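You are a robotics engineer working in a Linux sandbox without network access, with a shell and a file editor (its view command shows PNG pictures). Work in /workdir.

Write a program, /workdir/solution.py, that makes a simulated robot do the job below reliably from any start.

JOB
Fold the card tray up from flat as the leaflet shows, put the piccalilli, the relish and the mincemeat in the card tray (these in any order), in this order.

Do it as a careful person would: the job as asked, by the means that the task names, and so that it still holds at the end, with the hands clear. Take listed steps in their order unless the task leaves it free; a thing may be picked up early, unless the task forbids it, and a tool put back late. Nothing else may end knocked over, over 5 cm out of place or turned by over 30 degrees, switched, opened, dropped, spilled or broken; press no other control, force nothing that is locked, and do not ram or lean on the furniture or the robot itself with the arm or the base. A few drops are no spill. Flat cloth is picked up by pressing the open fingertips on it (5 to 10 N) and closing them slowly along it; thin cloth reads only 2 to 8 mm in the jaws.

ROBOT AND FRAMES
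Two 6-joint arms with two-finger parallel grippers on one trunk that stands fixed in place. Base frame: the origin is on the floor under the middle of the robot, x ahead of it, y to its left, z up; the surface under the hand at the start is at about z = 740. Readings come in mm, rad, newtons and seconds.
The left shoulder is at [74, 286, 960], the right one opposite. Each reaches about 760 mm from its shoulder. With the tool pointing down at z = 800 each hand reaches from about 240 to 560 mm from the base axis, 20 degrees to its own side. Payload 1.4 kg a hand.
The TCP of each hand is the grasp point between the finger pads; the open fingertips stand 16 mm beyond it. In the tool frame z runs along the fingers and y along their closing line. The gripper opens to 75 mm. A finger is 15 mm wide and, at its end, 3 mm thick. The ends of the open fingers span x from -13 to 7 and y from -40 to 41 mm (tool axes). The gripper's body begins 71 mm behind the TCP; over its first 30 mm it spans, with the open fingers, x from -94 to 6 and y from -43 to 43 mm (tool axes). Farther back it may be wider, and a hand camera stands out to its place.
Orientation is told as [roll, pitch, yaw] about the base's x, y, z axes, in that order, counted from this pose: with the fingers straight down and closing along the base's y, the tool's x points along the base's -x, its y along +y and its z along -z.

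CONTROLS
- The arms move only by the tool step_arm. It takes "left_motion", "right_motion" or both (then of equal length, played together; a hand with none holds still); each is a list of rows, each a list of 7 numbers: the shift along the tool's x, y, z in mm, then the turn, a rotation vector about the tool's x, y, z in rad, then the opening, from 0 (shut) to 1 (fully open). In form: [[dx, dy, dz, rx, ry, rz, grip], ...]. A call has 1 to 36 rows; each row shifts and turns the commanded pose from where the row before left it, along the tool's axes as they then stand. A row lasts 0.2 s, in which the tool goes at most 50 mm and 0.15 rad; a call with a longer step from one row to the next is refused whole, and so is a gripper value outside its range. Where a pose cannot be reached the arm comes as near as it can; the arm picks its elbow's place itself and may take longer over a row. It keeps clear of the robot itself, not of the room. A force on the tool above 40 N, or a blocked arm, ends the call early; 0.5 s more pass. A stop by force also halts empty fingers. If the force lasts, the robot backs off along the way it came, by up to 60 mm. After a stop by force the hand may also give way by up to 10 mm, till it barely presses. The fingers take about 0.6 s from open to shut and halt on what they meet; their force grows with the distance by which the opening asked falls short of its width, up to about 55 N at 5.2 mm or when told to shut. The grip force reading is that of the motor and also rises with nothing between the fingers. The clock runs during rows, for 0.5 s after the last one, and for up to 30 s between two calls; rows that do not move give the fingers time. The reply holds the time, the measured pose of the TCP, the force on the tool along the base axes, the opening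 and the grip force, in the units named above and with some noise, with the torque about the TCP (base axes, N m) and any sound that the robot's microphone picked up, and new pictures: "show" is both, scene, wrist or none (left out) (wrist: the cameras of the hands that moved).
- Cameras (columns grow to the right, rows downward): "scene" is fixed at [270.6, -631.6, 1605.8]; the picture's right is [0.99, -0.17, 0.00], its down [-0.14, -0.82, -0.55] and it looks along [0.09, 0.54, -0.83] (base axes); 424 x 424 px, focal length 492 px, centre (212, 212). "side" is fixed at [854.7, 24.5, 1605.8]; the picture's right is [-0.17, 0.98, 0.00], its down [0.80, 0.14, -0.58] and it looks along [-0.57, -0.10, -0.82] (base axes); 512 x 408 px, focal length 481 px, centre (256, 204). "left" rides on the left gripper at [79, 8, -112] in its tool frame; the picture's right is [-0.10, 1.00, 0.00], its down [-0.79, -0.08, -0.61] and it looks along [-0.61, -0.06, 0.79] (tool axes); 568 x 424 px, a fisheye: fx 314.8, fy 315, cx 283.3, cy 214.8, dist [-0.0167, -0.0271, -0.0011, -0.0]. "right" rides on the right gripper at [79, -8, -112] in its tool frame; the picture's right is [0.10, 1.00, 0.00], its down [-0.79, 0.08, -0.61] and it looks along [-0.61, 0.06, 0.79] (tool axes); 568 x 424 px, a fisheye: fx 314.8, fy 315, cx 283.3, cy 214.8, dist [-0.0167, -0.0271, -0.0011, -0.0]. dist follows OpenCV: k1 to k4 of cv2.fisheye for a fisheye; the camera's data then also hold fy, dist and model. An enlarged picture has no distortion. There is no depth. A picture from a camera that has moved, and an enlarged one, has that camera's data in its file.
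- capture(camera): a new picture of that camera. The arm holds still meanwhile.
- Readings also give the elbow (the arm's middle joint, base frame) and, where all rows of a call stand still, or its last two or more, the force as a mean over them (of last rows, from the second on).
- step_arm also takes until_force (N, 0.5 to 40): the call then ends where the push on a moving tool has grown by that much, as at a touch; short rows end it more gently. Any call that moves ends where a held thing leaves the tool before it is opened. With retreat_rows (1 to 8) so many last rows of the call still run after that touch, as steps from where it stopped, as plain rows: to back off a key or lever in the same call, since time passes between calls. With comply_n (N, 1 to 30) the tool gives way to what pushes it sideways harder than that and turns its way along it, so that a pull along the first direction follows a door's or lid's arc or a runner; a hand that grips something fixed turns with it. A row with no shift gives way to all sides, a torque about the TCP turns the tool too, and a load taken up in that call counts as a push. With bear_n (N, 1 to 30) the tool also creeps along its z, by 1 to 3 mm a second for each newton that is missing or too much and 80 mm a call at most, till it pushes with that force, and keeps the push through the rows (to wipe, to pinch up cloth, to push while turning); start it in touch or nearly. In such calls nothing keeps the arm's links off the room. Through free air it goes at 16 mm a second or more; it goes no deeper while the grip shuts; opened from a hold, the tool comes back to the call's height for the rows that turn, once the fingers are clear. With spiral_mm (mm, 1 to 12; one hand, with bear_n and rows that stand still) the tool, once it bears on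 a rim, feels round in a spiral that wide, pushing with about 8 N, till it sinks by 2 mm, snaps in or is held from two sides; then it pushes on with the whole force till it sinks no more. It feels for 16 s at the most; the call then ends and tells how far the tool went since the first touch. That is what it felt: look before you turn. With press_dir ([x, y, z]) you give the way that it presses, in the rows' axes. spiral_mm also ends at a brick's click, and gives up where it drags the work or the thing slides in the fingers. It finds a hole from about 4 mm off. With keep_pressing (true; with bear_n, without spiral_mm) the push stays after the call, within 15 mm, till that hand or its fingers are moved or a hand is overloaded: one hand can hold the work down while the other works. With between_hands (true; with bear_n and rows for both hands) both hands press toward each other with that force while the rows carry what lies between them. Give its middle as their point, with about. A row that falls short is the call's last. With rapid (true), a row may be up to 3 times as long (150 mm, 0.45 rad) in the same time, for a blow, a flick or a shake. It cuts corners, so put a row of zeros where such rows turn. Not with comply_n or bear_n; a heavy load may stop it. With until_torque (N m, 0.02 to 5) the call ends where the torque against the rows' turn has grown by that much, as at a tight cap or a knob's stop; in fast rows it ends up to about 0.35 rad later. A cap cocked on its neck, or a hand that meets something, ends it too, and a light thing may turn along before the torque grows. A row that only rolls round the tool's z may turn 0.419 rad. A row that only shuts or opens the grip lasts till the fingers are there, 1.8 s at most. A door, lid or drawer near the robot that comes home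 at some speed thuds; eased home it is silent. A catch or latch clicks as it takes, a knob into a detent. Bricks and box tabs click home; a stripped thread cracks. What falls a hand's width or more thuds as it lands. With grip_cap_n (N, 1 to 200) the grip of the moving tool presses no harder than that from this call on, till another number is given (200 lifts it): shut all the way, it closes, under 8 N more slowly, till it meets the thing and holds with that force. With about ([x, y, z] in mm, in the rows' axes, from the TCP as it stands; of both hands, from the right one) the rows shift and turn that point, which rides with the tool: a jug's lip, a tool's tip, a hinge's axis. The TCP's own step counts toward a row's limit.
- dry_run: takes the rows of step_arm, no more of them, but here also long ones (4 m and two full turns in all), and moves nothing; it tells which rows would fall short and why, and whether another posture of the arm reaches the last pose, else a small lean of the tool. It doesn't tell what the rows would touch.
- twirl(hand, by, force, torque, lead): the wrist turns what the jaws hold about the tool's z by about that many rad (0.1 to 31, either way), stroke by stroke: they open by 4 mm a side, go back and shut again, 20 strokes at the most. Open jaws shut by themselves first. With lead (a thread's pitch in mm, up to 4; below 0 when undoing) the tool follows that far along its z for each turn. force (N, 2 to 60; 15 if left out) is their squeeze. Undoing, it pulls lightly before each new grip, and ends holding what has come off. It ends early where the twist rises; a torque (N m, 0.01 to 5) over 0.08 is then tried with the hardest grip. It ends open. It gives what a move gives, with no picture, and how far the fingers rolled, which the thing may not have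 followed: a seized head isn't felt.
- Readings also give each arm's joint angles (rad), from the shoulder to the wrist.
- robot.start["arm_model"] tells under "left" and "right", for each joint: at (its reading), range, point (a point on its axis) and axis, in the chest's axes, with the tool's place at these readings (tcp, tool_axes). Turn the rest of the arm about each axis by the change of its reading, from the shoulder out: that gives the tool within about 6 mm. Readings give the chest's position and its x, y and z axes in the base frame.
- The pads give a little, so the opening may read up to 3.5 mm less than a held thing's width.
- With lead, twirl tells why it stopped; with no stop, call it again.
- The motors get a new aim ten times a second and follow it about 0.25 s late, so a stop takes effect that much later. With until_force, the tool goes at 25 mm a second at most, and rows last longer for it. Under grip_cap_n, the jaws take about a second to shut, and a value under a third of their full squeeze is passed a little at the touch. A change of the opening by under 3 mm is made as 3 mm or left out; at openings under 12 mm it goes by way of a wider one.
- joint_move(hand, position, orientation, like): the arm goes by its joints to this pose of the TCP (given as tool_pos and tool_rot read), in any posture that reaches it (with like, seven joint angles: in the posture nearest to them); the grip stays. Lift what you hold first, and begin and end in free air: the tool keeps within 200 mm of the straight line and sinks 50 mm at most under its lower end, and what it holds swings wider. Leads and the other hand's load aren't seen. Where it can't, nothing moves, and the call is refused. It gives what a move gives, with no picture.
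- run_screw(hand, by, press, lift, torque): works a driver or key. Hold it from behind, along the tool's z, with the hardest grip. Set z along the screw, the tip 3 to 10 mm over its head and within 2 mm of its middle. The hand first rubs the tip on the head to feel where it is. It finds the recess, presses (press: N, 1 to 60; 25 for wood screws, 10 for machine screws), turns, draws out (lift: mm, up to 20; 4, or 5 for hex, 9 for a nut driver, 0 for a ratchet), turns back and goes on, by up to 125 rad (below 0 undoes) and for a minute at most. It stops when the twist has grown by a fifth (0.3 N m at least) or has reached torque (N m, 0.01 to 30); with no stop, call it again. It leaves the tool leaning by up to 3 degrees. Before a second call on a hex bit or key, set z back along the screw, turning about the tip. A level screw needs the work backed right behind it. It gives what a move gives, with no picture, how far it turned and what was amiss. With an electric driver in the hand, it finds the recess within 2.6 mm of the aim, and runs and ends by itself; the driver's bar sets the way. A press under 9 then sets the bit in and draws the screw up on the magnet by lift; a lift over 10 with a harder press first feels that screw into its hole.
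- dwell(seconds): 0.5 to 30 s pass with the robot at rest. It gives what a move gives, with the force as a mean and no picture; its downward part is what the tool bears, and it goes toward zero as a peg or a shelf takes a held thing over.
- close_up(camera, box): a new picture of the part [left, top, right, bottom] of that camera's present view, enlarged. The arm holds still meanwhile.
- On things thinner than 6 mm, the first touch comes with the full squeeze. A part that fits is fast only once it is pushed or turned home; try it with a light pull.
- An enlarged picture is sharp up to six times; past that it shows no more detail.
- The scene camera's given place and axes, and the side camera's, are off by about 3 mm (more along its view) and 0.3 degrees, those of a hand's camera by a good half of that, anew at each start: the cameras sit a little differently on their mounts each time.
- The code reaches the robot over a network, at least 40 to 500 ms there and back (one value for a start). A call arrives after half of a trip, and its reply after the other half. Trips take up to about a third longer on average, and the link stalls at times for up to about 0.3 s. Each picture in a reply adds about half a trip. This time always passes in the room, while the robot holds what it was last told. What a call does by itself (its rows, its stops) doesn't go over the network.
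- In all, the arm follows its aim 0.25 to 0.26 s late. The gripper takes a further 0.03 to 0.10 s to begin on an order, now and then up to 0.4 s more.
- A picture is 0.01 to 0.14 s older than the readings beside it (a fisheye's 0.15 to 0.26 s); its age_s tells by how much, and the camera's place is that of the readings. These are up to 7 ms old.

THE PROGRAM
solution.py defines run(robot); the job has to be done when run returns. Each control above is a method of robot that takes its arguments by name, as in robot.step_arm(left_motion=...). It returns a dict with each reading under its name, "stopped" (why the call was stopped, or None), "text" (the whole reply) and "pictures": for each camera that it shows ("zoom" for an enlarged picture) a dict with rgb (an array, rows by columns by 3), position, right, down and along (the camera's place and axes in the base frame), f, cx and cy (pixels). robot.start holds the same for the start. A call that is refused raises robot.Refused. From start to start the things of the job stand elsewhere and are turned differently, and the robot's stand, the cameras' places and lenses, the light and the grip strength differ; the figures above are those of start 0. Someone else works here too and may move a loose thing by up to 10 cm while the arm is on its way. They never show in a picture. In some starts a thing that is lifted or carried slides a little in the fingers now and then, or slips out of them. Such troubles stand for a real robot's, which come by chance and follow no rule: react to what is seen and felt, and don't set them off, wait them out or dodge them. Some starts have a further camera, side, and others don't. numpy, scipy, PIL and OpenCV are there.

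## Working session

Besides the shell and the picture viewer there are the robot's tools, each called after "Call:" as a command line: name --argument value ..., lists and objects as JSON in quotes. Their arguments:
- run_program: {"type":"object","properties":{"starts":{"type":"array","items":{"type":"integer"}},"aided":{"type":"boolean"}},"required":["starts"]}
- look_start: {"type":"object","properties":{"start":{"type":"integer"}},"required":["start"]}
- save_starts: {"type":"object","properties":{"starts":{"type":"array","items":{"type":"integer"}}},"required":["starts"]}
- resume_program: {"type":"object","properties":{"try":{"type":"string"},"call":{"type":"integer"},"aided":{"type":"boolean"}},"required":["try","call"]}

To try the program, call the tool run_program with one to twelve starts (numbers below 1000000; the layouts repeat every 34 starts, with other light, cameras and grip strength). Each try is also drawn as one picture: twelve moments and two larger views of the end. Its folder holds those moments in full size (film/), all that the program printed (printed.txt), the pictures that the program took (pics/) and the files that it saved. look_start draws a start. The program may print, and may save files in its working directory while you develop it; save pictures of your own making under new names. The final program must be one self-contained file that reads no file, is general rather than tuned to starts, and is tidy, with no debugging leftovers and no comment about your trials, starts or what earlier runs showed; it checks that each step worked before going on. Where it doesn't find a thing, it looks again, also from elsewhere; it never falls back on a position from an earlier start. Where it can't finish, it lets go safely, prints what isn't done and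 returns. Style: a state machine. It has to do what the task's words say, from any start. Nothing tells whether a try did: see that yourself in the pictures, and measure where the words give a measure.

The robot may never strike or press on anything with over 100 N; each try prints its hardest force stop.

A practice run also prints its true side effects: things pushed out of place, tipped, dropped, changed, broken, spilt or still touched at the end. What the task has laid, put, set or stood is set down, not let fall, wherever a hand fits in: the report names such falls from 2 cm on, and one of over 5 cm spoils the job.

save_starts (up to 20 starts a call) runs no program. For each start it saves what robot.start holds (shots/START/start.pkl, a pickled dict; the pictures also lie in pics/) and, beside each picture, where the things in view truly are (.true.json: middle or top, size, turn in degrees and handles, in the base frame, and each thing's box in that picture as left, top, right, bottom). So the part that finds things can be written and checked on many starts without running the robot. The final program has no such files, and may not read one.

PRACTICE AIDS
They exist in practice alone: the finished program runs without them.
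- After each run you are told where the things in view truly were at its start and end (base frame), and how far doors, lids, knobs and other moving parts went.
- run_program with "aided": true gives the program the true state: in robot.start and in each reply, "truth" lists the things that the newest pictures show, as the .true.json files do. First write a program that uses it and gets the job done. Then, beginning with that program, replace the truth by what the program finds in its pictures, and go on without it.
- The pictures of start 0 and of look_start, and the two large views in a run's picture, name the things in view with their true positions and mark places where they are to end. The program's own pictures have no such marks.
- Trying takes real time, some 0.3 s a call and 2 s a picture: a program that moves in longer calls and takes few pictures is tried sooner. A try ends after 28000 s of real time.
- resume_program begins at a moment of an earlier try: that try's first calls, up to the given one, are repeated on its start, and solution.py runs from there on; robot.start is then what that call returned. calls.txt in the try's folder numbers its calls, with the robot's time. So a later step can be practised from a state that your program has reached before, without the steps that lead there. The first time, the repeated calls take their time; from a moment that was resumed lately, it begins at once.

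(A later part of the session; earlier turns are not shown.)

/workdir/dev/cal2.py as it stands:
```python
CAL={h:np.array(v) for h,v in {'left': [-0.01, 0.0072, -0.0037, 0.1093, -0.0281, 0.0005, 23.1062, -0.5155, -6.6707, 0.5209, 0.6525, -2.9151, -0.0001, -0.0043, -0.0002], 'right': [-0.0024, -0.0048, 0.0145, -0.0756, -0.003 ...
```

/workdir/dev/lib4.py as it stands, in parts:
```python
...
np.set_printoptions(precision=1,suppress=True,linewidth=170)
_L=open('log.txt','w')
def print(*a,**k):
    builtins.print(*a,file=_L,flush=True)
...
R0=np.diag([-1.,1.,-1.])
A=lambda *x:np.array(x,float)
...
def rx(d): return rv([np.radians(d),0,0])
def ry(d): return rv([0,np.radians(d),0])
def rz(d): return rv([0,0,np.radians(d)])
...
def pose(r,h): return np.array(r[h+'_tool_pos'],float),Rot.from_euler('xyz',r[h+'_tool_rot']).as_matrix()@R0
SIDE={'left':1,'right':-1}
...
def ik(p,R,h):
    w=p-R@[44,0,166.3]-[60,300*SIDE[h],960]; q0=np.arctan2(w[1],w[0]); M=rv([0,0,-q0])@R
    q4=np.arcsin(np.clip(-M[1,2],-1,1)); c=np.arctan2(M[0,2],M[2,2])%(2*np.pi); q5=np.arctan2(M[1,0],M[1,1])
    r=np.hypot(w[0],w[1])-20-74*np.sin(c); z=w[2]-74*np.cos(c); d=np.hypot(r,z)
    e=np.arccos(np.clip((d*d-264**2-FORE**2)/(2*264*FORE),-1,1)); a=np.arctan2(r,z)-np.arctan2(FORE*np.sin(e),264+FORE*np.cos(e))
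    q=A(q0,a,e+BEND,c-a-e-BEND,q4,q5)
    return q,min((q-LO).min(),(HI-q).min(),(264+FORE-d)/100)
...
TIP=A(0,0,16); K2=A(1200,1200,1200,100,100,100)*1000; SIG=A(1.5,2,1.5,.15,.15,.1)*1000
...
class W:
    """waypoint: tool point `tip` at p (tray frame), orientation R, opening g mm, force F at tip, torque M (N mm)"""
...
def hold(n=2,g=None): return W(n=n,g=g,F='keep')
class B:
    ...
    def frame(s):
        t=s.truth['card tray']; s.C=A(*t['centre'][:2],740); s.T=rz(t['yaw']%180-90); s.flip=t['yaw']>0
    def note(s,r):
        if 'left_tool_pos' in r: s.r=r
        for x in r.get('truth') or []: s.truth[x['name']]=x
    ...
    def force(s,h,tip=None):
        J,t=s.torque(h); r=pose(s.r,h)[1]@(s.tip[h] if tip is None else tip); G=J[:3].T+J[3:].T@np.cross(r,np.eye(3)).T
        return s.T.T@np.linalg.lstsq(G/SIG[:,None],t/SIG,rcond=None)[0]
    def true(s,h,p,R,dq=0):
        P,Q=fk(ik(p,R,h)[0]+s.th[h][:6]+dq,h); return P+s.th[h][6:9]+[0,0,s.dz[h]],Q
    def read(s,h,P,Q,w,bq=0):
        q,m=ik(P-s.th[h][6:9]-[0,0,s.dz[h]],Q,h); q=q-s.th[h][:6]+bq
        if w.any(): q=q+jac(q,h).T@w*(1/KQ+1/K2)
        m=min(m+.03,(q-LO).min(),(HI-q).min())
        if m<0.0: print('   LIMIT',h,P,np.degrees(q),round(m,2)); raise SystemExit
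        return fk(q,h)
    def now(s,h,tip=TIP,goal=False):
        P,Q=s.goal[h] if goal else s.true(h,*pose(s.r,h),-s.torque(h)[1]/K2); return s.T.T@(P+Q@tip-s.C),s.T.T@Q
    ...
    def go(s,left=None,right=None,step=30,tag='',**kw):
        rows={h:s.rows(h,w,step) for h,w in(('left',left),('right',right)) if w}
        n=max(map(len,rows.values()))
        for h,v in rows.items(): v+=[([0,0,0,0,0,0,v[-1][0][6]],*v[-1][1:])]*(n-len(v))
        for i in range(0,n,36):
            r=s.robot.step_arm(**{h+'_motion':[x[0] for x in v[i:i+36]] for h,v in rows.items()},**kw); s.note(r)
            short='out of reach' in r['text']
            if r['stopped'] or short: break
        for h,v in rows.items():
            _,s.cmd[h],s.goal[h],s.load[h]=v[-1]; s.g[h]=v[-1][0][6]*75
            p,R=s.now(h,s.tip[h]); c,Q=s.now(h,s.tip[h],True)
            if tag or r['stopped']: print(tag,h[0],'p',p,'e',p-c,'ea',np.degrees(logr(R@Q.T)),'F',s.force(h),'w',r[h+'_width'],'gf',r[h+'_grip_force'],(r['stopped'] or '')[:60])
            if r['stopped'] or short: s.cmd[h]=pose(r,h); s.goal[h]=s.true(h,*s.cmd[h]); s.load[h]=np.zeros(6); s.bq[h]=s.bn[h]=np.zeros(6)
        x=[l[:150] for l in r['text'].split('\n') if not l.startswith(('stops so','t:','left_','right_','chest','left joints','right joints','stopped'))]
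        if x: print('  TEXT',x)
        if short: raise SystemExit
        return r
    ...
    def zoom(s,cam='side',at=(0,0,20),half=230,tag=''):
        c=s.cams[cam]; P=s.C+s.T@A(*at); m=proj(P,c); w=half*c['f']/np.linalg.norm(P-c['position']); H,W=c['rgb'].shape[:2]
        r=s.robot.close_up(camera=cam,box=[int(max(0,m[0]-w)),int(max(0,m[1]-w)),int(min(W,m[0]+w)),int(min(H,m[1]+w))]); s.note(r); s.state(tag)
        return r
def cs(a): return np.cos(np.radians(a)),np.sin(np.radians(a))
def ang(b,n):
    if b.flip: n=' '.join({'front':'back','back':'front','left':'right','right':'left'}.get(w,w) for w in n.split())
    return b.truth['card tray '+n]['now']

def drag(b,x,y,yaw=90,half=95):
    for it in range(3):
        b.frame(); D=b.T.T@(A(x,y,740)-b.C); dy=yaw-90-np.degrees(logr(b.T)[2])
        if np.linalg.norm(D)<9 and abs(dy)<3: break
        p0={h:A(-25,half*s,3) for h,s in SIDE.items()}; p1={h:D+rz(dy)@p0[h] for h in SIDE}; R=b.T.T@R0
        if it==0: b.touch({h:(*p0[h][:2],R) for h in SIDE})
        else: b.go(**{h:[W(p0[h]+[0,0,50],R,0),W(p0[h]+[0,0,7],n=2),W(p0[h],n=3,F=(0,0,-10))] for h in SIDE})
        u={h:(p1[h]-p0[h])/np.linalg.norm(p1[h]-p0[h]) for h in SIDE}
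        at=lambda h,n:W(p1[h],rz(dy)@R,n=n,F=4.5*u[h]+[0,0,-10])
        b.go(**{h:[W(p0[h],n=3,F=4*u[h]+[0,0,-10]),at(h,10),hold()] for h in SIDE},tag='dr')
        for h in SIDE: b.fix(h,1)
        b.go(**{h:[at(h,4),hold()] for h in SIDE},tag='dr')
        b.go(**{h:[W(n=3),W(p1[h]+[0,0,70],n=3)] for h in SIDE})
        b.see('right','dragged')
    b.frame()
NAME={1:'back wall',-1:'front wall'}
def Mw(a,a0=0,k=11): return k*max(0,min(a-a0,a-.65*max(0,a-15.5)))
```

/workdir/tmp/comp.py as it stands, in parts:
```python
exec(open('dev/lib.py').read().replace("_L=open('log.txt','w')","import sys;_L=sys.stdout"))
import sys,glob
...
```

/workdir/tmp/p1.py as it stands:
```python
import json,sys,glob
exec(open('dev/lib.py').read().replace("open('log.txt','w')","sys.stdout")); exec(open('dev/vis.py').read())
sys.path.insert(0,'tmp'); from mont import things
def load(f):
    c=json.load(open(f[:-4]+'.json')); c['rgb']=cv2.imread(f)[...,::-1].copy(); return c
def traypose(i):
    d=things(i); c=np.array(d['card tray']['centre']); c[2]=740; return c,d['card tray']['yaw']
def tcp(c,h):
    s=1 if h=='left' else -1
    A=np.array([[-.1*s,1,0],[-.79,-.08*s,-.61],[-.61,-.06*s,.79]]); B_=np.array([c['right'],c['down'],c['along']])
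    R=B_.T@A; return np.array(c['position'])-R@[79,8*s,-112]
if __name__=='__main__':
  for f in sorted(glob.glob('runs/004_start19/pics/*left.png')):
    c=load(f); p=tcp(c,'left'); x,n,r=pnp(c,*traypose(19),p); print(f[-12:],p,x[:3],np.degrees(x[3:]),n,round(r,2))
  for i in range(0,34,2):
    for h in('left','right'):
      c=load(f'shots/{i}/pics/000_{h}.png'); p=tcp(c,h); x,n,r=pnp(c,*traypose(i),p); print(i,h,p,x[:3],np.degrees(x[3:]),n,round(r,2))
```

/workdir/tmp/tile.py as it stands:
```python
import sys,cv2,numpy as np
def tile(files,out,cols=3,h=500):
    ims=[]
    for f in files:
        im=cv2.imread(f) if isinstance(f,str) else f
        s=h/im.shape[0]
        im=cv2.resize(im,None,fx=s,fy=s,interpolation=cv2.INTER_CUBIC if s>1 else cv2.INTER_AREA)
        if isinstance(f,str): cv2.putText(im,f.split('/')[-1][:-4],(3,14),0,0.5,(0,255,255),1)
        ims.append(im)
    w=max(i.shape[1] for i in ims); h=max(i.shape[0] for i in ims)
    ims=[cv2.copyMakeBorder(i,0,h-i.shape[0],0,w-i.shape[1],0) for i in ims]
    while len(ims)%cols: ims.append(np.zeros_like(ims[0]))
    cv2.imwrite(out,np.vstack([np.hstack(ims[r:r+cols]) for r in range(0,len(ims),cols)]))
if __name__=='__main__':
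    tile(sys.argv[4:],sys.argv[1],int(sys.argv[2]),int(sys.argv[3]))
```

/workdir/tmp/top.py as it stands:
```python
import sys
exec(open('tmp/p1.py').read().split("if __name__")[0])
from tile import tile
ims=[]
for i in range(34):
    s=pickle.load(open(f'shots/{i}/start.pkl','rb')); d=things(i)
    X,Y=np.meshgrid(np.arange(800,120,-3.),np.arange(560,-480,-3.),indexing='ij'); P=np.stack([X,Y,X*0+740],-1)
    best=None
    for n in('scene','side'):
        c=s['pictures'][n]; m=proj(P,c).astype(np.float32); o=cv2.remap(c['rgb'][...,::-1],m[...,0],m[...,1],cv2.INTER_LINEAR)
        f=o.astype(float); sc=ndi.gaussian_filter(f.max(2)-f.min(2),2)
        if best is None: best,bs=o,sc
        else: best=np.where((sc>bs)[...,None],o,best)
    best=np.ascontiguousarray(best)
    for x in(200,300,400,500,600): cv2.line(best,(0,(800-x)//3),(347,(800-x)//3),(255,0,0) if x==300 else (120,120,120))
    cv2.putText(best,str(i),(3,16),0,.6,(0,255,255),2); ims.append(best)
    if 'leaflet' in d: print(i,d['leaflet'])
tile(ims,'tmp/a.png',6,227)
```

View /workdir/tmp/a.png

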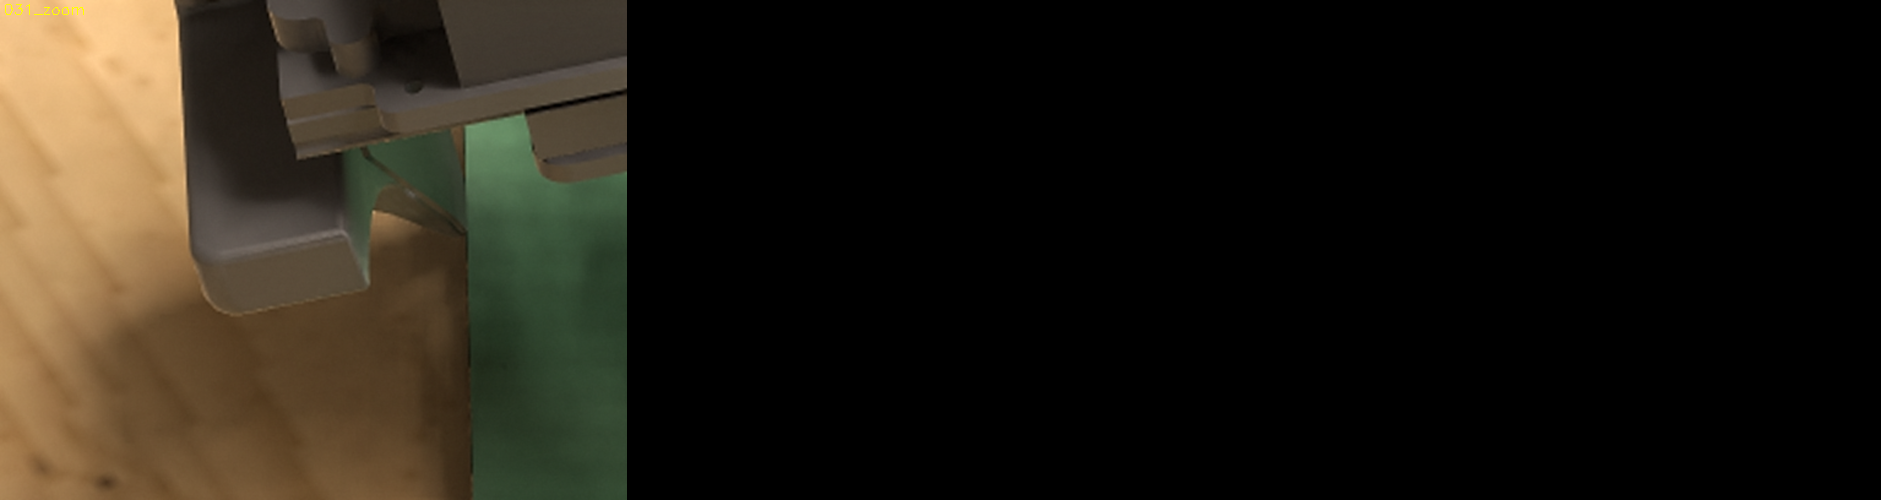

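```bash
cd /workdir; python3 tmp/top.py; python3 -c "
import mujoco" 2>&1 | tail -1
```

```text
(no output)
```

View /workdir/tmp/a.png

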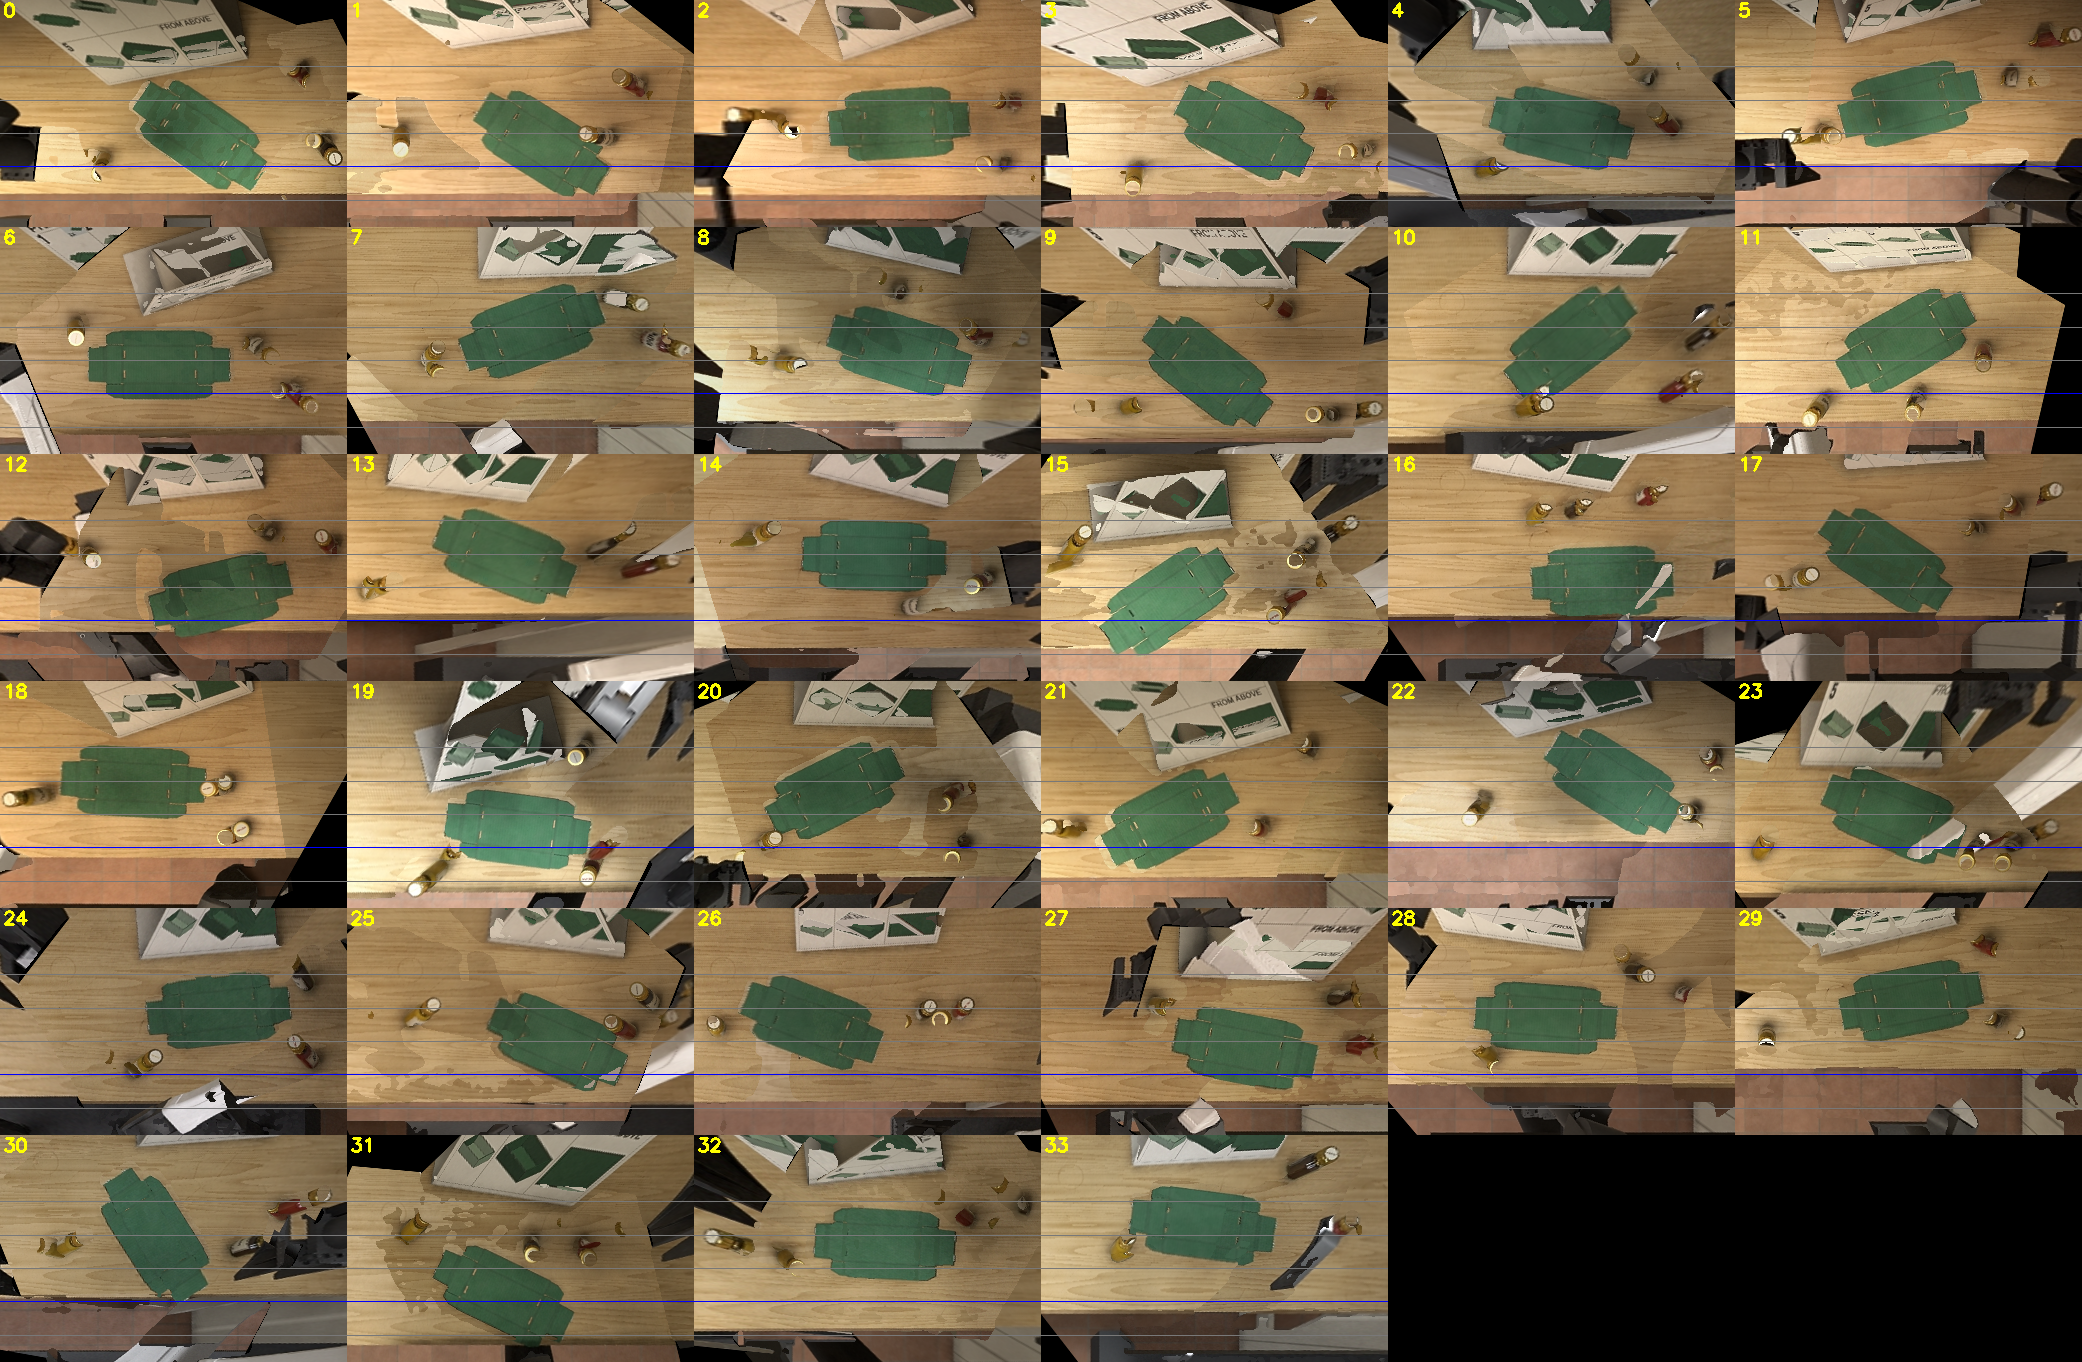

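```bash
cd /workdir
cat > tmp/r3.py <<'E'
import os; os.chdir('/workdir/tmp')
exec(open('../dev/lib4.py').read().replace("_L=open('log.txt','w')","import sys;_L=sys.stdout"))
def mg(h,C,T,p,R):
    P=C+T@A(*p); Q=T@R; q,m=ik(P-Q@TIP,Q,h)
    # lowest x of hand hull below platform top
    pts=A([0,0,16],[-95,43,-71],[-95,-43,-71],[100,30,-125],[100,-30,-125],[-44,45,-166],[-44,-45,-166],[-44,45,-240],[-44,-45,-240],[-20,70,-60],[-20,-70,-60])
    w=P+(pts-TIP)@Q.T; lo=w[w[:,2]<875]
    return round(np.degrees(m)),int(lo[:,0].min()),int(w[:,0].max())
for xc,yc,yaw in((360,-50,60),(380,-80,60),(400,-50,60),(380,-120,70),(380,-50,70),(400,-100,65),(430,-100,65),(380,-200,80),(380,-300,90)):
    C=A(xc,yc,740);T=rz(yaw-90); RB=rz(90)@R0; Y=-50
    o=[]
    for sg in(1,-1):
        o+=[mg('right',C,T,(sg*100,Y,3),ry(sg*45)@RB),mg('right',C,T,(sg*52,Y,8),ry(-sg*60)@RB),mg('left',C,T,(sg*70,85,3),rz(-90)@R0)[0]]
    print(xc,yc,yaw,o)
E
python3 tmp/r3.py
```

```text
360 -50 60 [(-21, 421, 627), (28, 190, 380), 10, (45, 93, 268), (1, 289, 523), 45]
380 -80 60 [(-22, 441, 647), (30, 210, 400), -10, (44, 113, 288), (-4, 309, 543), 46]
400 -50 60 [(-34, 461, 667), (29, 230, 420), -7, (44, 133, 308), (-15, 329, 563), 41]
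380 -120 70 [(-31, 456, 671), (37, 197, 411), -20, (39, 121, 272), (-12, 314, 558), 41]
380 -50 70 [(-39, 456, 671), (33, 197, 411), 7, (43, 121, 272), (-20, 314, 558), 50]
400 -100 65 [(-37, 469, 680), (34, 223, 425), -23, (43, 136, 300), (-17, 331, 571), 42]
430 -100 65 [(-54, 499, 710), (35, 253, 455), -36, (43, 166, 330), (-32, 361, 601), 38]
380 -200 80 [(-36, 469, 687), (12, 189, 422), -46, (7, 122, 272), (-15, 320, 568), 10]
380 -300 90 [(-38, 480, 692), (-5, 187, 432), -84, (-45, 119, 280), (-15, 328, 572), -44]
```

```bash
cd /workdir; cat > tmp/r3.py <<'E'
import os; os.chdir('/workdir/tmp')
exec(open('../dev/lib4.py').read().replace("_L=open('log.txt','w')","import sys;_L=sys.stdout"))
def mg(h,C,T,p,R):
    P=C+T@A(*p); Q=T@R; q,m=ik(P-Q@TIP,Q,h)
    return round(np.degrees(m))
for xc,yc,yaw in((360,-30,90),(400,-30,90),(430,-30,90),(360,-30,75),(400,-30,75),(430,-30,75),(360,-30,60),(400,-30,60)):
    C=A(xc,yc,740);T=rz(yaw-90); RB=rz(90)@R0
    o=[]
    for X,lam in((102,15),(102,30),(102,45),(-52,45),(-52,60)):
        best=max((mg('right',C,T,(X,Y,3),ry(lam)@rx(mu)@RB),mu,Y) for mu in(0,15,30) for Y in(-40,-80))
        o+=[best]
    print(xc,yc,yaw,o,max((mg('left',C,T,(70,Y,3),rx(-mu)@rz(-90)@R0),mu,Y) for mu in(0,15) for Y in(85,)))
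E
python3 tmp/r3.py
```

```text
360 -30 90 [(32, 30, -80), (-7, 30, -40), (-32, 30, -80), (20, 30, -40), (-5, 30, -80)] (52, 15, 85)
400 -30 90 [(12, 30, -80), (-23, 30, -80), (-55, 30, -80), (9, 30, -40), (-23, 30, -80)] (39, 15, 85)
430 -30 90 [(-5, 30, -80), (-40, 30, -80), (-72, 30, -80), (-1, 30, -80), (-30, 30, -40)] (24, 15, 85)
360 -30 75 [(51, 30, -40), (27, 30, -80), (-7, 30, -80), (39, 30, -80), (20, 30, -40)] (40, 15, 85)
400 -30 75 [(43, 30, -80), (11, 30, -80), (-20, 30, -80), (34, 30, -40), (7, 30, -40)] (20, 15, 85)
430 -30 75 [(27, 30, -80), (-6, 30, -80), (-37, 30, -80), (26, 30, -40), (-3, 30, -80)] (5, 15, 85)
360 -30 60 [(58, 30, -40), (47, 30, -40), (28, 30, -40), (43, 15, -80), (27, 15, -80)] (22, 15, 85)
400 -30 60 [(57, 30, -40), (42, 30, -80), (17, 30, -80), (37, 15, -80), (26, 30, -80)] (3, 15, 85)
```

```bash
cd /workdir; cat > dev/k1.py <<'E'
EE=lambda a:48.5*A(*cs(a))+3*A(cs(a)[1],-cs(a)[0])
EB=lambda a:A(56.5,1)+48.5*A(*cs(a))+1*A(cs(a)[1],-cs(a)[0])
class Pin:
    def __init__(k,b,sg,h,Y,lean): k.b,k.sg,k.h,k.s,k.Y=b,sg,h,SIDE[h],Y; k.R=rx(-lean*k.s)@rz(-90*k.s)@R0; k.zc=0; k.ph=0; k.P=19
    def w(k): return min(75,k.b.r[k.h+'_width'])
    def at(k,ph,g,P,lift=0,n=4,z=0,w=None,H=0):
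        w=k.w() if w is None else w; sg=k.sg; k.ph=ph
        return W((sg*k.xi,k.Y,3+z+k.zc+3*cs(max(ph,0))[1]),ry(-sg*ph)@k.R,g,n,(7,-sg*k.s*w/2,16),(sg*H,0,-P+lift),(0,-sg*lift*w,0))
    def down(k,a,z=60):
        k.xi=56.5+EE(a)[0]+4-75; t=-3.3 if a<10 else 0; k.zc=0
        return [k.at(t,75,0,n=2,z=z,w=75),k.at(t,75,0,z=5,n=2,w=75),k.at(t,75,k.P-2,-8 if a<10 else 0,w=75),hold()]
    def go(k,ws,**kw): return k.b.go(**{k.h:ws},**kw)
    def grip(k,cap):
        k.go([hold(1,10),hold(7)],grip_cap_n=cap); k.xi=k.sg*k.b.now(k.h,A(7,-k.sg*k.s*k.w()/2,16))[0][0]
    def lift(k,ph): return [k.at(ph,10,k.P,3,n=4),hold(1)]
def shift(b): return np.round(b.T.T@(b.truth['card tray']['centre']-b.C)),b.truth['card tray']['yaw'],b.truth['card tray']['tilt']
E
cat > dev/e20.py <<'E'
def first(b,sg,ha,lam,mu=0,Ya=100,Yb=90):
    hb='left' if ha=='right' else 'right'; s=SIDE[hb]; b.frame()
    P=Pin(b,sg,ha,-Ya*s,12); w=20
    def wed(X,z,F=None,n=3,l=lam): return W((sg*X,Yb*s,z),ry(sg*l)@rx(-mu*s)@rz(-90*s)@R0,w,n,(7 if mu>0 else 1,sg*s*w/2,16),None if F is None else (sg*F[0],0,F[1]))
    def st(t):
        b.note(b.robot.capture(camera=hb)); a=ang(b,NAME[sg]); print(t,'a',a,'w',P.w(),'B',b.now(hb,b.tip[hb])[0],b.force(hb),'A',b.force(ha),*shift(b)); return a
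    z0=3*cs(lam)[1]
    b.go(**{ha:P.down(0),hb:[wed(115,60),wed(115,10),wed(115,z0,(0,-4)),hold()]}); st('down')
    P.grip(12); P.go(P.lift(2)); a=st('lift')
    b.go(**{hb:[wed(100,z0,(-3,-3),5),hold()]}); a=st('in')
    P.go([hold(1,75),hold(2),P.at(P.ph+2,75,P.P,w=75)]); a=st('open')
    if a<3: return
    d=b.now(hb,b.tip[hb])[0]; off=A(sg*d[0],d[2])-EB(a); print('off',off)
    for t in(14,22,32,45,60):
        c,n=cs(t); f=Mw(t,0,14)/48.5; rad=max(0,3.5-t/10); F=f*A(-n,c)-rad*A(c,n)
        b.go(**{hb:[wed(*(EB(t)+off),F),hold(1)],ha:[P.at(P.ph,75,P.P,w=75,H=-F[0]*.6,n=3)]}); a=st('arc%d'%t)
        if a<t/2: break
    b.zoom('side',(sg*70,0,20),200)
    b.go(**{hb:[wed(*(EB(25)+off),n=4),wed(125,30),wed(125,80)],ha:[P.at(P.ph,75,P.P,w=75),hold(6),P.at(0,75,0,z=70,w=75)]}); st('rel')
def run(robot):
    b=B(robot,CAL,(3.1,3.4)); b.frame()
    first(b,-1,'right',35)
    first(b,1,'left',28,25,Ya=90)
E
cat dev/lib4.py dev/cal2.py dev/k1.py dev/e20.py > solution.py
```

```text
(no output)
```

Call:
resume_program --try "030_start2" --call 15 --aided true

```text
start 2: the program ran to its end; ended at 37 s after 4 calls; force stops 0; side effects: none; picture: runs/036_start2/film.png
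truly, at the start (base frame, mm): card tray middle [433.0, -54.0, 741.0], turned 94.0 degrees; piccalilli middle [446.0, 307.0, 775.0], turned -116.0 degrees; card tray inside top [429.0, -54.0, 743.0], turned 94.0 degrees; relish middle [494.0, -391.0, 775.0], turned -99.0 degrees; mincemeat middle [315.0, -364.0, 775.0], turned -59.0 degrees; card tray right back ear middle [345.0, 75.0, 741.0], turned to -0.0 degrees (shut 90.0, open 0.0); card tray back wall middle [353.0, -60.0, 741.0], turned to -0.0 degrees (shut 90.0, open 0.0); card tray right outer wall middle [424.0, 83.0, 741.0], turned to 0.0 degrees (shut 90.0, open 0.0); card tray right wall top middle [422.0, 110.0, 741.0], turned to -0.0 degrees (shut 90.0, open 0.0); card tray right inner wall middle [420.0, 137.0, 741.0], turned to -0.0 degrees (shut 90.0, open 0.0); card tray left back ear middle [363.0, -194.0, 741.0], turned to 0.0 degrees (shut 90.0, open 0.0); card tray left inner wall middle [446.0, -245.0, 741.0], turned to -0.0 degrees (shut 90.0, open 0.0); card tray right front ear middle [503.0, 85.0, 741.0], turned to 0.0 degrees (shut 90.0, open 0.0); card tray left wall top middle [445.0, -219.0, 741.0], turned to -0.0 degrees (shut 90.0, open 0.0); card tray left outer wall middle [443.0, -191.0, 741.0], turned to 0.0 degrees (shut 90.0, open 0.0); card tray front wall middle [514.0, -49.0, 741.0], turned to -0.0 degrees (shut 90.0, open 0.0)
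truly, at the end (base frame, mm): card tray middle [373.0, -50.0, 741.0], turned 70.0 degrees; piccalilli middle [446.0, 307.0, 775.0], turned -116.0 degrees; card tray inside top [369.0, -49.0, 743.0], turned 70.0 degrees; relish middle [494.0, -391.0, 775.0], turned -99.0 degrees; mincemeat middle [315.0, -364.0, 775.0], turned -59.0 degrees; card tray right outer wall middle [420.0, 79.0, 742.0], turned to 0.2 degrees (shut 90.0, open 0.0); card tray right back ear middle [345.0, 104.0, 742.0], turned to 0.0 degrees (shut 90.0, open 0.0); card tray left back ear middle [252.0, -149.0, 742.0], turned to 0.0 degrees (shut 90.0, open 0.0); card tray left outer wall middle [325.0, -179.0, 742.0], turned to 0.0 degrees (shut 90.0, open 0.0); card tray right wall top middle [430.0, 105.0, 742.0], turned to 0.0 degrees (shut 90.0, open 0.0); card tray left wall top middle [316.0, -205.0, 742.0], turned to -0.0 degrees (shut 90.0, open 0.0); card tray back wall middle [297.0, -22.0, 742.0], turned to 0.0 degrees (shut 90.0, open 0.0); card tray right inner wall middle [439.0, 130.0, 742.0], turned to -0.0 degrees (shut 90.0, open 0.0); card tray left inner wall middle [306.0, -230.0, 742.0], turned to -0.0 degrees (shut 90.0, open 0.0); card tray right front ear middle [494.0, 49.0, 742.0], turned to 0.0 degrees (shut 90.0, open 0.0); card tray left front ear middle [401.0, -203.0, 742.0], turned to 0.0 degrees (shut 90.0, open 0.0)
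truly, parts that move: card tray right back ear turns from 90 (shut) to 0 (open) degrees: -0 at the start, -0 to -0 on the way, 0 at the end; card tray back wall turns from 90 (shut) to 0 (open) degrees: -0 at the start, -0 to -0 on the way, 0 at the end; card tray right outer wall turns from 90 (shut) to 0 (open) degrees: 0 at the start, 0 to 0.2 on the way, 0.2 at the end; card tray right wall top turns from 90 (shut) to 0 (open) degrees: -0 at the start, -0 to -0 on the way, 0 at the end; card tray right inner wall turns from 90 (shut) to 0 (open) degrees: -0 at the start, -0 to -0 on the way, -0 at the end; card tray left back ear turns from 90 (shut) to 0 (open) degrees: 0 at the start, 0 to 0 on the way, 0 at the end; card tray left inner wall turns from 90 (shut) to 0 (open) degrees: -0 at the start, -0 to -0 on the way, -0 at the end; card tray right front ear turns from 90 (shut) to 0 (open) degrees: 0 at the start, 0 to 0 on the way, 0 at the end
```

```bash
cd /workdir; d=$(ls -d runs/*|tail -1); cat $d/log.txt | cut -c1-170; tail -3 $d/printed.txt
```

```text
  TEXT ['left hand out of reach, approached as far as the arm can: row 4 (row 4: the arm would meet the other arm; short by 6.0 mm and 0.105 rad)']
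```

```bash
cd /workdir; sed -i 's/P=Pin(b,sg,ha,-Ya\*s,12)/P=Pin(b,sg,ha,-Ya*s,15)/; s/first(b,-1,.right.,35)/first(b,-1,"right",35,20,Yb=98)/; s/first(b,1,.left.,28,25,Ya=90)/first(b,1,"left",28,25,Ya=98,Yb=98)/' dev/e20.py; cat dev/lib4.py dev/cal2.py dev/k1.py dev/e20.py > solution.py
```

```text
(no output)
```

Call:
resume_program --try "030_start2" --call 15 --aided true

```text
start 2: the program ran to its end; ended at 38 s after 4 calls; force stops 0; side effects: none; picture: runs/037_start2/film.png
truly, at the start (base frame, mm): card tray middle [433.0, -54.0, 741.0], turned 94.0 degrees; piccalilli middle [446.0, 307.0, 775.0], turned -116.0 degrees; card tray inside top [429.0, -54.0, 743.0], turned 94.0 degrees; relish middle [494.0, -391.0, 775.0], turned -99.0 degrees; mincemeat middle [315.0, -364.0, 775.0], turned -59.0 degrees; card tray right back ear middle [345.0, 75.0, 741.0], turned to -0.0 degrees (shut 90.0, open 0.0); card tray back wall middle [353.0, -60.0, 741.0], turned to -0.0 degrees (shut 90.0, open 0.0); card tray right outer wall middle [424.0, 83.0, 741.0], turned to 0.0 degrees (shut 90.0, open 0.0); card tray right wall top middle [422.0, 110.0, 741.0], turned to -0.0 degrees (shut 90.0, open 0.0); card tray right inner wall middle [420.0, 137.0, 741.0], turned to -0.0 degrees (shut 90.0, open 0.0); card tray left back ear middle [363.0, -194.0, 741.0], turned to 0.0 degrees (shut 90.0, open 0.0); card tray left inner wall middle [446.0, -245.0, 741.0], turned to -0.0 degrees (shut 90.0, open 0.0); card tray right front ear middle [503.0, 85.0, 741.0], turned to 0.0 degrees (shut 90.0, open 0.0); card tray left wall top middle [445.0, -219.0, 741.0], turned to -0.0 degrees (shut 90.0, open 0.0); card tray left outer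 wall middle [443.0, -191.0, 741.0], turned to 0.0 degrees (shut 90.0, open 0.0); card tray front wall middle [514.0, -49.0, 741.0], turned to -0.0 degrees (shut 90.0, open 0.0)
truly, at the end (base frame, mm): card tray middle [373.0, -50.0, 741.0], turned 70.0 degrees; piccalilli middle [446.0, 307.0, 775.0], turned -116.0 degrees; card tray inside top [369.0, -49.0, 743.0], turned 70.0 degrees; relish middle [494.0, -391.0, 775.0], turned -99.0 degrees; mincemeat middle [315.0, -364.0, 775.0], turned -59.0 degrees; card tray right back ear middle [345.0, 104.0, 742.0], turned to 0.0 degrees (shut 90.0, open 0.0); card tray left back ear middle [252.0, -149.0, 742.0], turned to 0.0 degrees (shut 90.0, open 0.0); card tray right outer wall middle [420.0, 79.0, 742.0], turned to 0.2 degrees (shut 90.0, open 0.0); card tray left outer wall middle [325.0, -179.0, 742.0], turned to 0.0 degrees (shut 90.0, open 0.0); card tray right wall top middle [430.0, 105.0, 742.0], turned to 0.0 degrees (shut 90.0, open 0.0); card tray left wall top middle [316.0, -205.0, 742.0], turned to -0.0 degrees (shut 90.0, open 0.0); card tray back wall middle [297.0, -22.0, 742.0], turned to 0.0 degrees (shut 90.0, open 0.0); card tray right inner wall middle [439.0, 130.0, 742.0], turned to -0.0 degrees (shut 90.0, open 0.0); card tray left inner wall middle [306.0, -230.0, 742.0], turned to -0.0 degrees (shut 90.0, open 0.0); card tray right front ear middle [494.0, 49.0, 742.0], turned to 0.0 degrees (shut 90.0, open 0.0); card tray left front ear middle [401.0, -203.0, 742.0], turned to 0.0 degrees (shut 90.0, open 0.0)
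truly, parts that move: card tray right back ear turns from 90 (shut) to 0 (open) degrees: -0 at the start, -0 to -0 on the way, 0 at the end; card tray back wall turns from 90 (shut) to 0 (open) degrees: -0 at the start, -0 to -0 on the way, 0 at the end; card tray right outer wall turns from 90 (shut) to 0 (open) degrees: 0 at the start, 0 to 0.2 on the way, 0.2 at the end; card tray right wall top turns from 90 (shut) to 0 (open) degrees: -0 at the start, -0 to -0 on the way, 0 at the end; card tray right inner wall turns from 90 (shut) to 0 (open) degrees: -0 at the start, -0 to -0 on the way, -0 at the end; card tray left back ear turns from 90 (shut) to 0 (open) degrees: 0 at the start, 0 to 0 on the way, 0 at the end; card tray left inner wall turns from 90 (shut) to 0 (open) degrees: -0 at the start, -0 to -0 on the way, -0 at the end; card tray right front ear turns from 90 (shut) to 0 (open) degrees: 0 at the start, 0 to 0 on the way, 0 at the end
```

```bash
cd /workdir; d=$(ls -d runs/*|tail -1); cat $d/log.txt | cut -c1-170; tail -3 $d/printed.txt
```

```text
  TEXT ['left hand out of reach, approached as far as the arm can: row 5 (row 5: the arm would meet the other arm; short by 4.0 mm and 0.087 rad)']
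```

```bash
cd /workdir; python3 - <<'E'
s=open('dev/e20.py').read()
s=s.replace("    b.go(**{ha:P.down(0)","    b.go(**{h:[W((sg*30,190*SIDE[h],110))] for h in SIDE}); u=P.down(0)[0]; v=wed(115,60); u.p=A(*u.p)-[0,60*s,-30]; v.p=A(*v.p)+[0,40*s,30]; b.go(**{ha:[u],hb:[v]}); print('apart')\n    b.go(**{ha:P.down(0)")
s=s.replace('first(b,-1,"right",35,20,Yb=98)','first(b,-1,"right",35,12,Yb=98)')
open('dev/e20.py','w').write(s)
E
cat dev/lib4.py dev/cal2.py dev/k1.py dev/e20.py > solution.py
```

```text
(no output)
```

Call:
resume_program --try "030_start2" --call 15 --aided true

```text
start 2: the program ran to its end; ended at 85 s after 25 calls; force stops 1, the hardest at 49 N; side effects: fete tray is still touched; picture: runs/038_start2/film.png
truly, at the start (base frame, mm): card tray middle [433.0, -54.0, 741.0], turned 94.0 degrees; piccalilli middle [446.0, 307.0, 775.0], turned -116.0 degrees; card tray inside top [429.0, -54.0, 743.0], turned 94.0 degrees; relish middle [494.0, -391.0, 775.0], turned -99.0 degrees; mincemeat middle [315.0, -364.0, 775.0], turned -59.0 degrees; card tray right back ear middle [345.0, 75.0, 741.0], turned to -0.0 degrees (shut 90.0, open 0.0); card tray back wall middle [353.0, -60.0, 741.0], turned to -0.0 degrees (shut 90.0, open 0.0); card tray right outer wall middle [424.0, 83.0, 741.0], turned to 0.0 degrees (shut 90.0, open 0.0); card tray right wall top middle [422.0, 110.0, 741.0], turned to -0.0 degrees (shut 90.0, open 0.0); card tray right inner wall middle [420.0, 137.0, 741.0], turned to -0.0 degrees (shut 90.0, open 0.0); card tray left back ear middle [363.0, -194.0, 741.0], turned to 0.0 degrees (shut 90.0, open 0.0); card tray left inner wall middle [446.0, -245.0, 741.0], turned to -0.0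 degrees (shut 90.0, open 0.0); card tray right front ear middle [503.0, 85.0, 741.0], turned to 0.0 degrees (shut 90.0, open 0.0); card tray left wall top middle [445.0, -219.0, 741.0], turned to -0.0 degrees (shut 90.0, open 0.0); card tray left outer wall middle [443.0, -191.0, 741.0], turned to 0.0 degrees (shut 90.0, open 0.0); card tray front wall middle [514.0, -49.0, 741.0], turned to -0.0 degrees (shut 90.0, open 0.0)
truly, at the end (base frame, mm): card tray middle [360.0, -46.0, 741.0], turned 65.0 degrees; piccalilli middle [446.0, 307.0, 775.0], turned -116.0 degrees; card tray inside top [357.0, -45.0, 743.0], turned 65.0 degrees; relish middle [494.0, -391.0, 775.0], turned -99.0 degrees; mincemeat middle [315.0, -364.0, 775.0], turned -59.0 degrees; card tray right front ear middle [489.0, 41.0, 742.0], turned to 0.0 degrees (shut 90.0, open 0.0); card tray left front ear middle [374.0, -202.0, 742.0], turned to 0.0 degrees (shut 90.0, open 0.0); card tray right outer wall middle [419.0, 78.0, 742.0], turned to 0.1 degrees (shut 90.0, open 0.0); card tray front wall middle [433.0, -81.0, 742.0], turned to 0.6 degrees (shut 90.0, open 0.0); card tray right wall top middle [431.0, 102.0, 742.0], turned to 0.0 degrees (shut 90.0, open 0.0); card tray left outer wall middle [301.0, -171.0, 742.0], turned to 0.0 degrees (shut 90.0, open 0.0); card tray left wall top middle [289.0, -195.0, 742.0], turned to -0.0 degrees (shut 90.0, open 0.0); card tray right inner wall middle [442.0, 127.0, 742.0], turned to -0.0 degrees (shut 90.0, open 0.0); card tray left inner wall middle [278.0, -220.0, 742.0], turned to -0.0 degrees (shut 90.0, open 0.0); card tray right back ear middle [346.0, 109.0, 742.0], turned to 0.0 degrees (shut 90.0, open 0.0); card tray left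 back ear middle [231.0, -134.0, 742.0], turned to 0.0 degrees (shut 90.0, open 0.0)
truly, parts that move: card tray right back ear turns from 90 (shut) to 0 (open) degrees: -0 at the start, -0 to -0 on the way, 0 at the end; card tray back wall turns from 90 (shut) to 0 (open) degrees: -0 at the start, -0 to 1 on the way, 1 at the end; card tray right outer wall turns from 90 (shut) to 0 (open) degrees: 0 at the start, 0 to 0.2 on the way, 0.1 at the end; card tray right wall top turns from 90 (shut) to 0 (open) degrees: -0 at the start, -0 to -0 on the way, 0 at the end; card tray right inner wall turns from 90 (shut) to 0 (open) degrees: -0 at the start, -0 to -0 on the way, -0 at the end; card tray left back ear turns from 90 (shut) to 0 (open) degrees: 0 at the start, 0 to 0 on the way, 0 at the end; card tray left inner wall turns from 90 (shut) to 0 (open) degrees: -0 at the start, -0 to -0 on the way, -0 at the end; card tray right front ear turns from 90 (shut) to 0 (open) degrees: 0 at the start, 0 to 0 on the way, 0 at the end
```

```bash
cd /workdir; d=$(ls -d runs/*|tail -1); cat $d/log.txt | cut -c1-170; tail -3 $d/printed.txt
```

```text
apart
down a 0.0 w 75 B [-122.3  100.1    3. ] [ 14.2  -2.8 -22.6] A [  1.5  -0.4 -21.5] [0. 0. 1.] 70.0 0
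lift a 1.0 w 51.0 B [-122.3   99.8    3.1] [ 15.2  -2.2 -23.4] A [-3.7 -0.5 -5.6] [-9.  0.  1.] 68.0 0
 l p [-121.6   98.9    3.7] e [-21.6   0.9   2. ] ea [0.8 1.7 0.2] F [ 5.8  1.4 -9.1] w 21.0 gf 0.0 stopped in row 3 (left hand): the force on the tool passed i
in a 1.0 w 25.2 B [-121.6   98.9    3.7] [ 5.8  1.4 -9.1] A [ 0.2  0.7 -0.1] [-17.   0.   1.] 65.0 0
open a 1.0 w 74.5 B [-122.    99.8    3.3] [  7.8  -0.2 -10.9] A [  4.   -0.8 -11.6] [-15.  -1.   1.] 64.0 0
apart
down a 0.1 w 74.0 B [130.1 -93.3  10.3] [ 3.7  1.5 -0.9] A [ -5.9  -1.1 -27.1] [1. 0. 1.] 65.0 0
lift a 5.4 w 60.8 B [131.  -92.8  10.2] [ 3.2  0.8 -0.6] A [ -2.   -0.2 -17.1] [ 1. -0.  1.] 65.0 0
in a 5.4 w 60.8 B [  99.1 -100.3   11.9] [0.6 1.9 1.1] A [ -1.5   0.6 -17.7] [ 1. -0.  1.] 65.0 0
open a 0.6 w 74.2 B [ 99.7 -99.2  12. ] [0.5 0.1 1.4] A [ -1.7   0.7 -20.3] [1. 0. 1.] 65.0 0
```

```bash
cd /workdir
python3 - <<'E'
s=open('dev/lib4.py').read()
s=s.replace("""            if r['stopped'] or short: s.cmd[h]=pose(r,h); s.goal[h]=s.true(h,*s.cmd[h]); s.load[h]=np.zeros(6); s.bq[h]=s.bn[h]=np.zeros(6)
""","""        for h in SIDE:
            if r['stopped'] or (short and h in rows): s.cmd[h]=pose(r,h); s.goal[h]=s.true(h,*s.cmd[h]); s.load[h]=np.zeros(6); s.bq[h]=s.bn[h]=np.zeros(6)
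""")
open('dev/lib4.py','w').write(s)
E
cat > dev/k2.py <<'E'
EE=lambda a:48.5*A(*cs(a))+3*A(cs(a)[1],-cs(a)[0])
def shift(b): return np.round(b.T.T@(b.truth['card tray']['centre']-b.C))[:2],b.truth['card tray']['yaw'],b.truth['card tray']['tilt']
class Jaw:
    def __init__(k,b,sg,h,Y=100,lean=13):
        k.b,k.sg,k.h,k.s=b,sg,h,SIDE[h]; k.Y=Y*k.s; k.R=rx(-lean*k.s)@rz(-90*k.s)@R0; k.x=k.z=k.ph=0; k.o=-1; k.g=75
    def w(k): return min(75,k.b.r[k.h+'_width'])
    def tip(k,o,w): return A(7,o*k.sg*k.s*w/2,16)
    def at(k,x=None,z=None,ph=None,g=None,F=(0,0),M=0,n=3,w=None,o=None,dY=0):
        for nm,v in(('x',x),('z',z),('ph',ph),('g',g),('o',o)):
            if v is not None: setattr(k,nm,v)
        return W((k.sg*k.x,k.Y+dY*k.s,k.z),ry(-k.sg*k.ph)@k.R,k.g,n,k.tip(k.o,k.w() if w is None else w),(k.sg*F[0],0,F[1]),(0,-k.sg*M,0))
    def meas(k,o=None):
        p,R=k.b.now(k.h,k.tip(o or k.o,k.w())); y=R[:,1]*k.sg*k.s
        return k.sg*p[0],p[2],np.degrees(np.arctan2(y[2],k.sg*y[0])),p[1]
    def rebase(k): m=k.meas(); k.x=m[0]; k.Y=m[3]
    def go(k,*ws,**kw): return k.b.go(**{k.h:list(ws)},**kw)
    def txt(k):
        F=k.b.force(k.h); return '%s x%.1f z%.1f ph%.1f w%.1f g%.0f F%.0f,%.0f'%(k.h[0],*k.meas()[:3],k.w(),k.b.r[k.h+'_grip_force'],k.sg*F[0],F[2])
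def both(b,*a,**kw): return b.go(**{k.h:ws for k,ws in a},**kw)
def stat(b,sg,t,*J):
    b.note(b.robot.capture(camera='left')); a=ang(b,NAME[sg]); print(t,'a',a,'|',' | '.join(k.txt() for k in J),*shift(b)); return a
E
cat > dev/e21.py <<'E'
def wall(b,sg,ha,H=9,cap=13):
    b.frame(); P=Jaw(b,sg,ha); Q=Jaw(b,sg,'left' if ha=='right' else 'right'); st=lambda t:stat(b,sg,t,P,Q)
    b.go(**{h:[W((sg*30,190*SIDE[h],110))] for h in SIDE})
    both(b,(P,[P.at(113,70,-4.5,75,w=75,o=1,dY=50)]),(Q,[Q.at(38,70,0,75,w=75,dY=50)]))
    both(b,(P,[P.at(z=30,w=75),P.at(z=4,w=75),P.at(z=0,F=(0,-8),w=75),hold()]),(Q,[Q.at(z=30,w=75),Q.at(z=7,w=75),Q.at(z=3,F=(0,-15),w=75),hold()])); st('land')
    P.rebase(); Q.rebase(); P.z=P.meas()[1]; Q.z=Q.meas()[1]
    both(b,(P,[P.at(F=(0,-1)),P.at(x=104.5,F=(-H,-1),n=4),hold()]),(Q,[Q.at(ph=-.5,F=(0,-17)),Q.at(F=(H*.5,-17),n=4),hold()])); st('push')
    P.rebase(); z0=P.z
    P.go(P.at(z=z0+6.5,ph=0,F=(-H,2),n=5),hold(1)); a=st('lift')
    if a<3: return
    Q.go(hold(1,10),hold(6),grip_cap_n=cap); Q.g=10; st('shut'); Q.rebase()
    both(b,(P,[P.at(F=(0,0)),P.at(x=114,z=z0+12,ph=-3)]),(Q,[Q.at(ph=Q.meas()[2],F=(0,-17),M=150),hold()])); a=st('free')
    for ph in(5,10,16,22,28,34):
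        Q.go(Q.at(ph=ph,z=3+3*cs(ph)[1],F=(0,-15),M=Mw(a+6,0,13)),hold(1)); a1=st('rot')
        if a1<a or Q.w()<30: a=a1; break
        a=a1
    if a>20:
        P.go(P.at(x=51,z=50,ph=0,o=-1,g=65,w=65),P.at(z=8,w=65),P.at(z=3,F=(0,-12),w=65),hold()); st('land2')
        P.go(hold(1,0),hold(7),grip_cap_n=30); P.g=0; st('shut2')
        Q.go(hold(1,75),hold(2)); Q.g=75; st('open')
    b.zoom('side',(sg*70,0,20),200)
    both(b,(P,[hold(1,60),hold(2),P.at(z=80,ph=0,g=60)]),(Q,[hold(1,75),hold(2),Q.at(z=80,ph=0,g=75)])); st('rel')
def run(robot):
    b=B(robot,CAL,(3.1,3.4)); b.frame()
    wall(b,-1,'right'); wall(b,1,'right')
E
cat dev/lib4.py dev/cal2.py dev/k2.py dev/e21.py > solution.py
```

```text
(no output)
```

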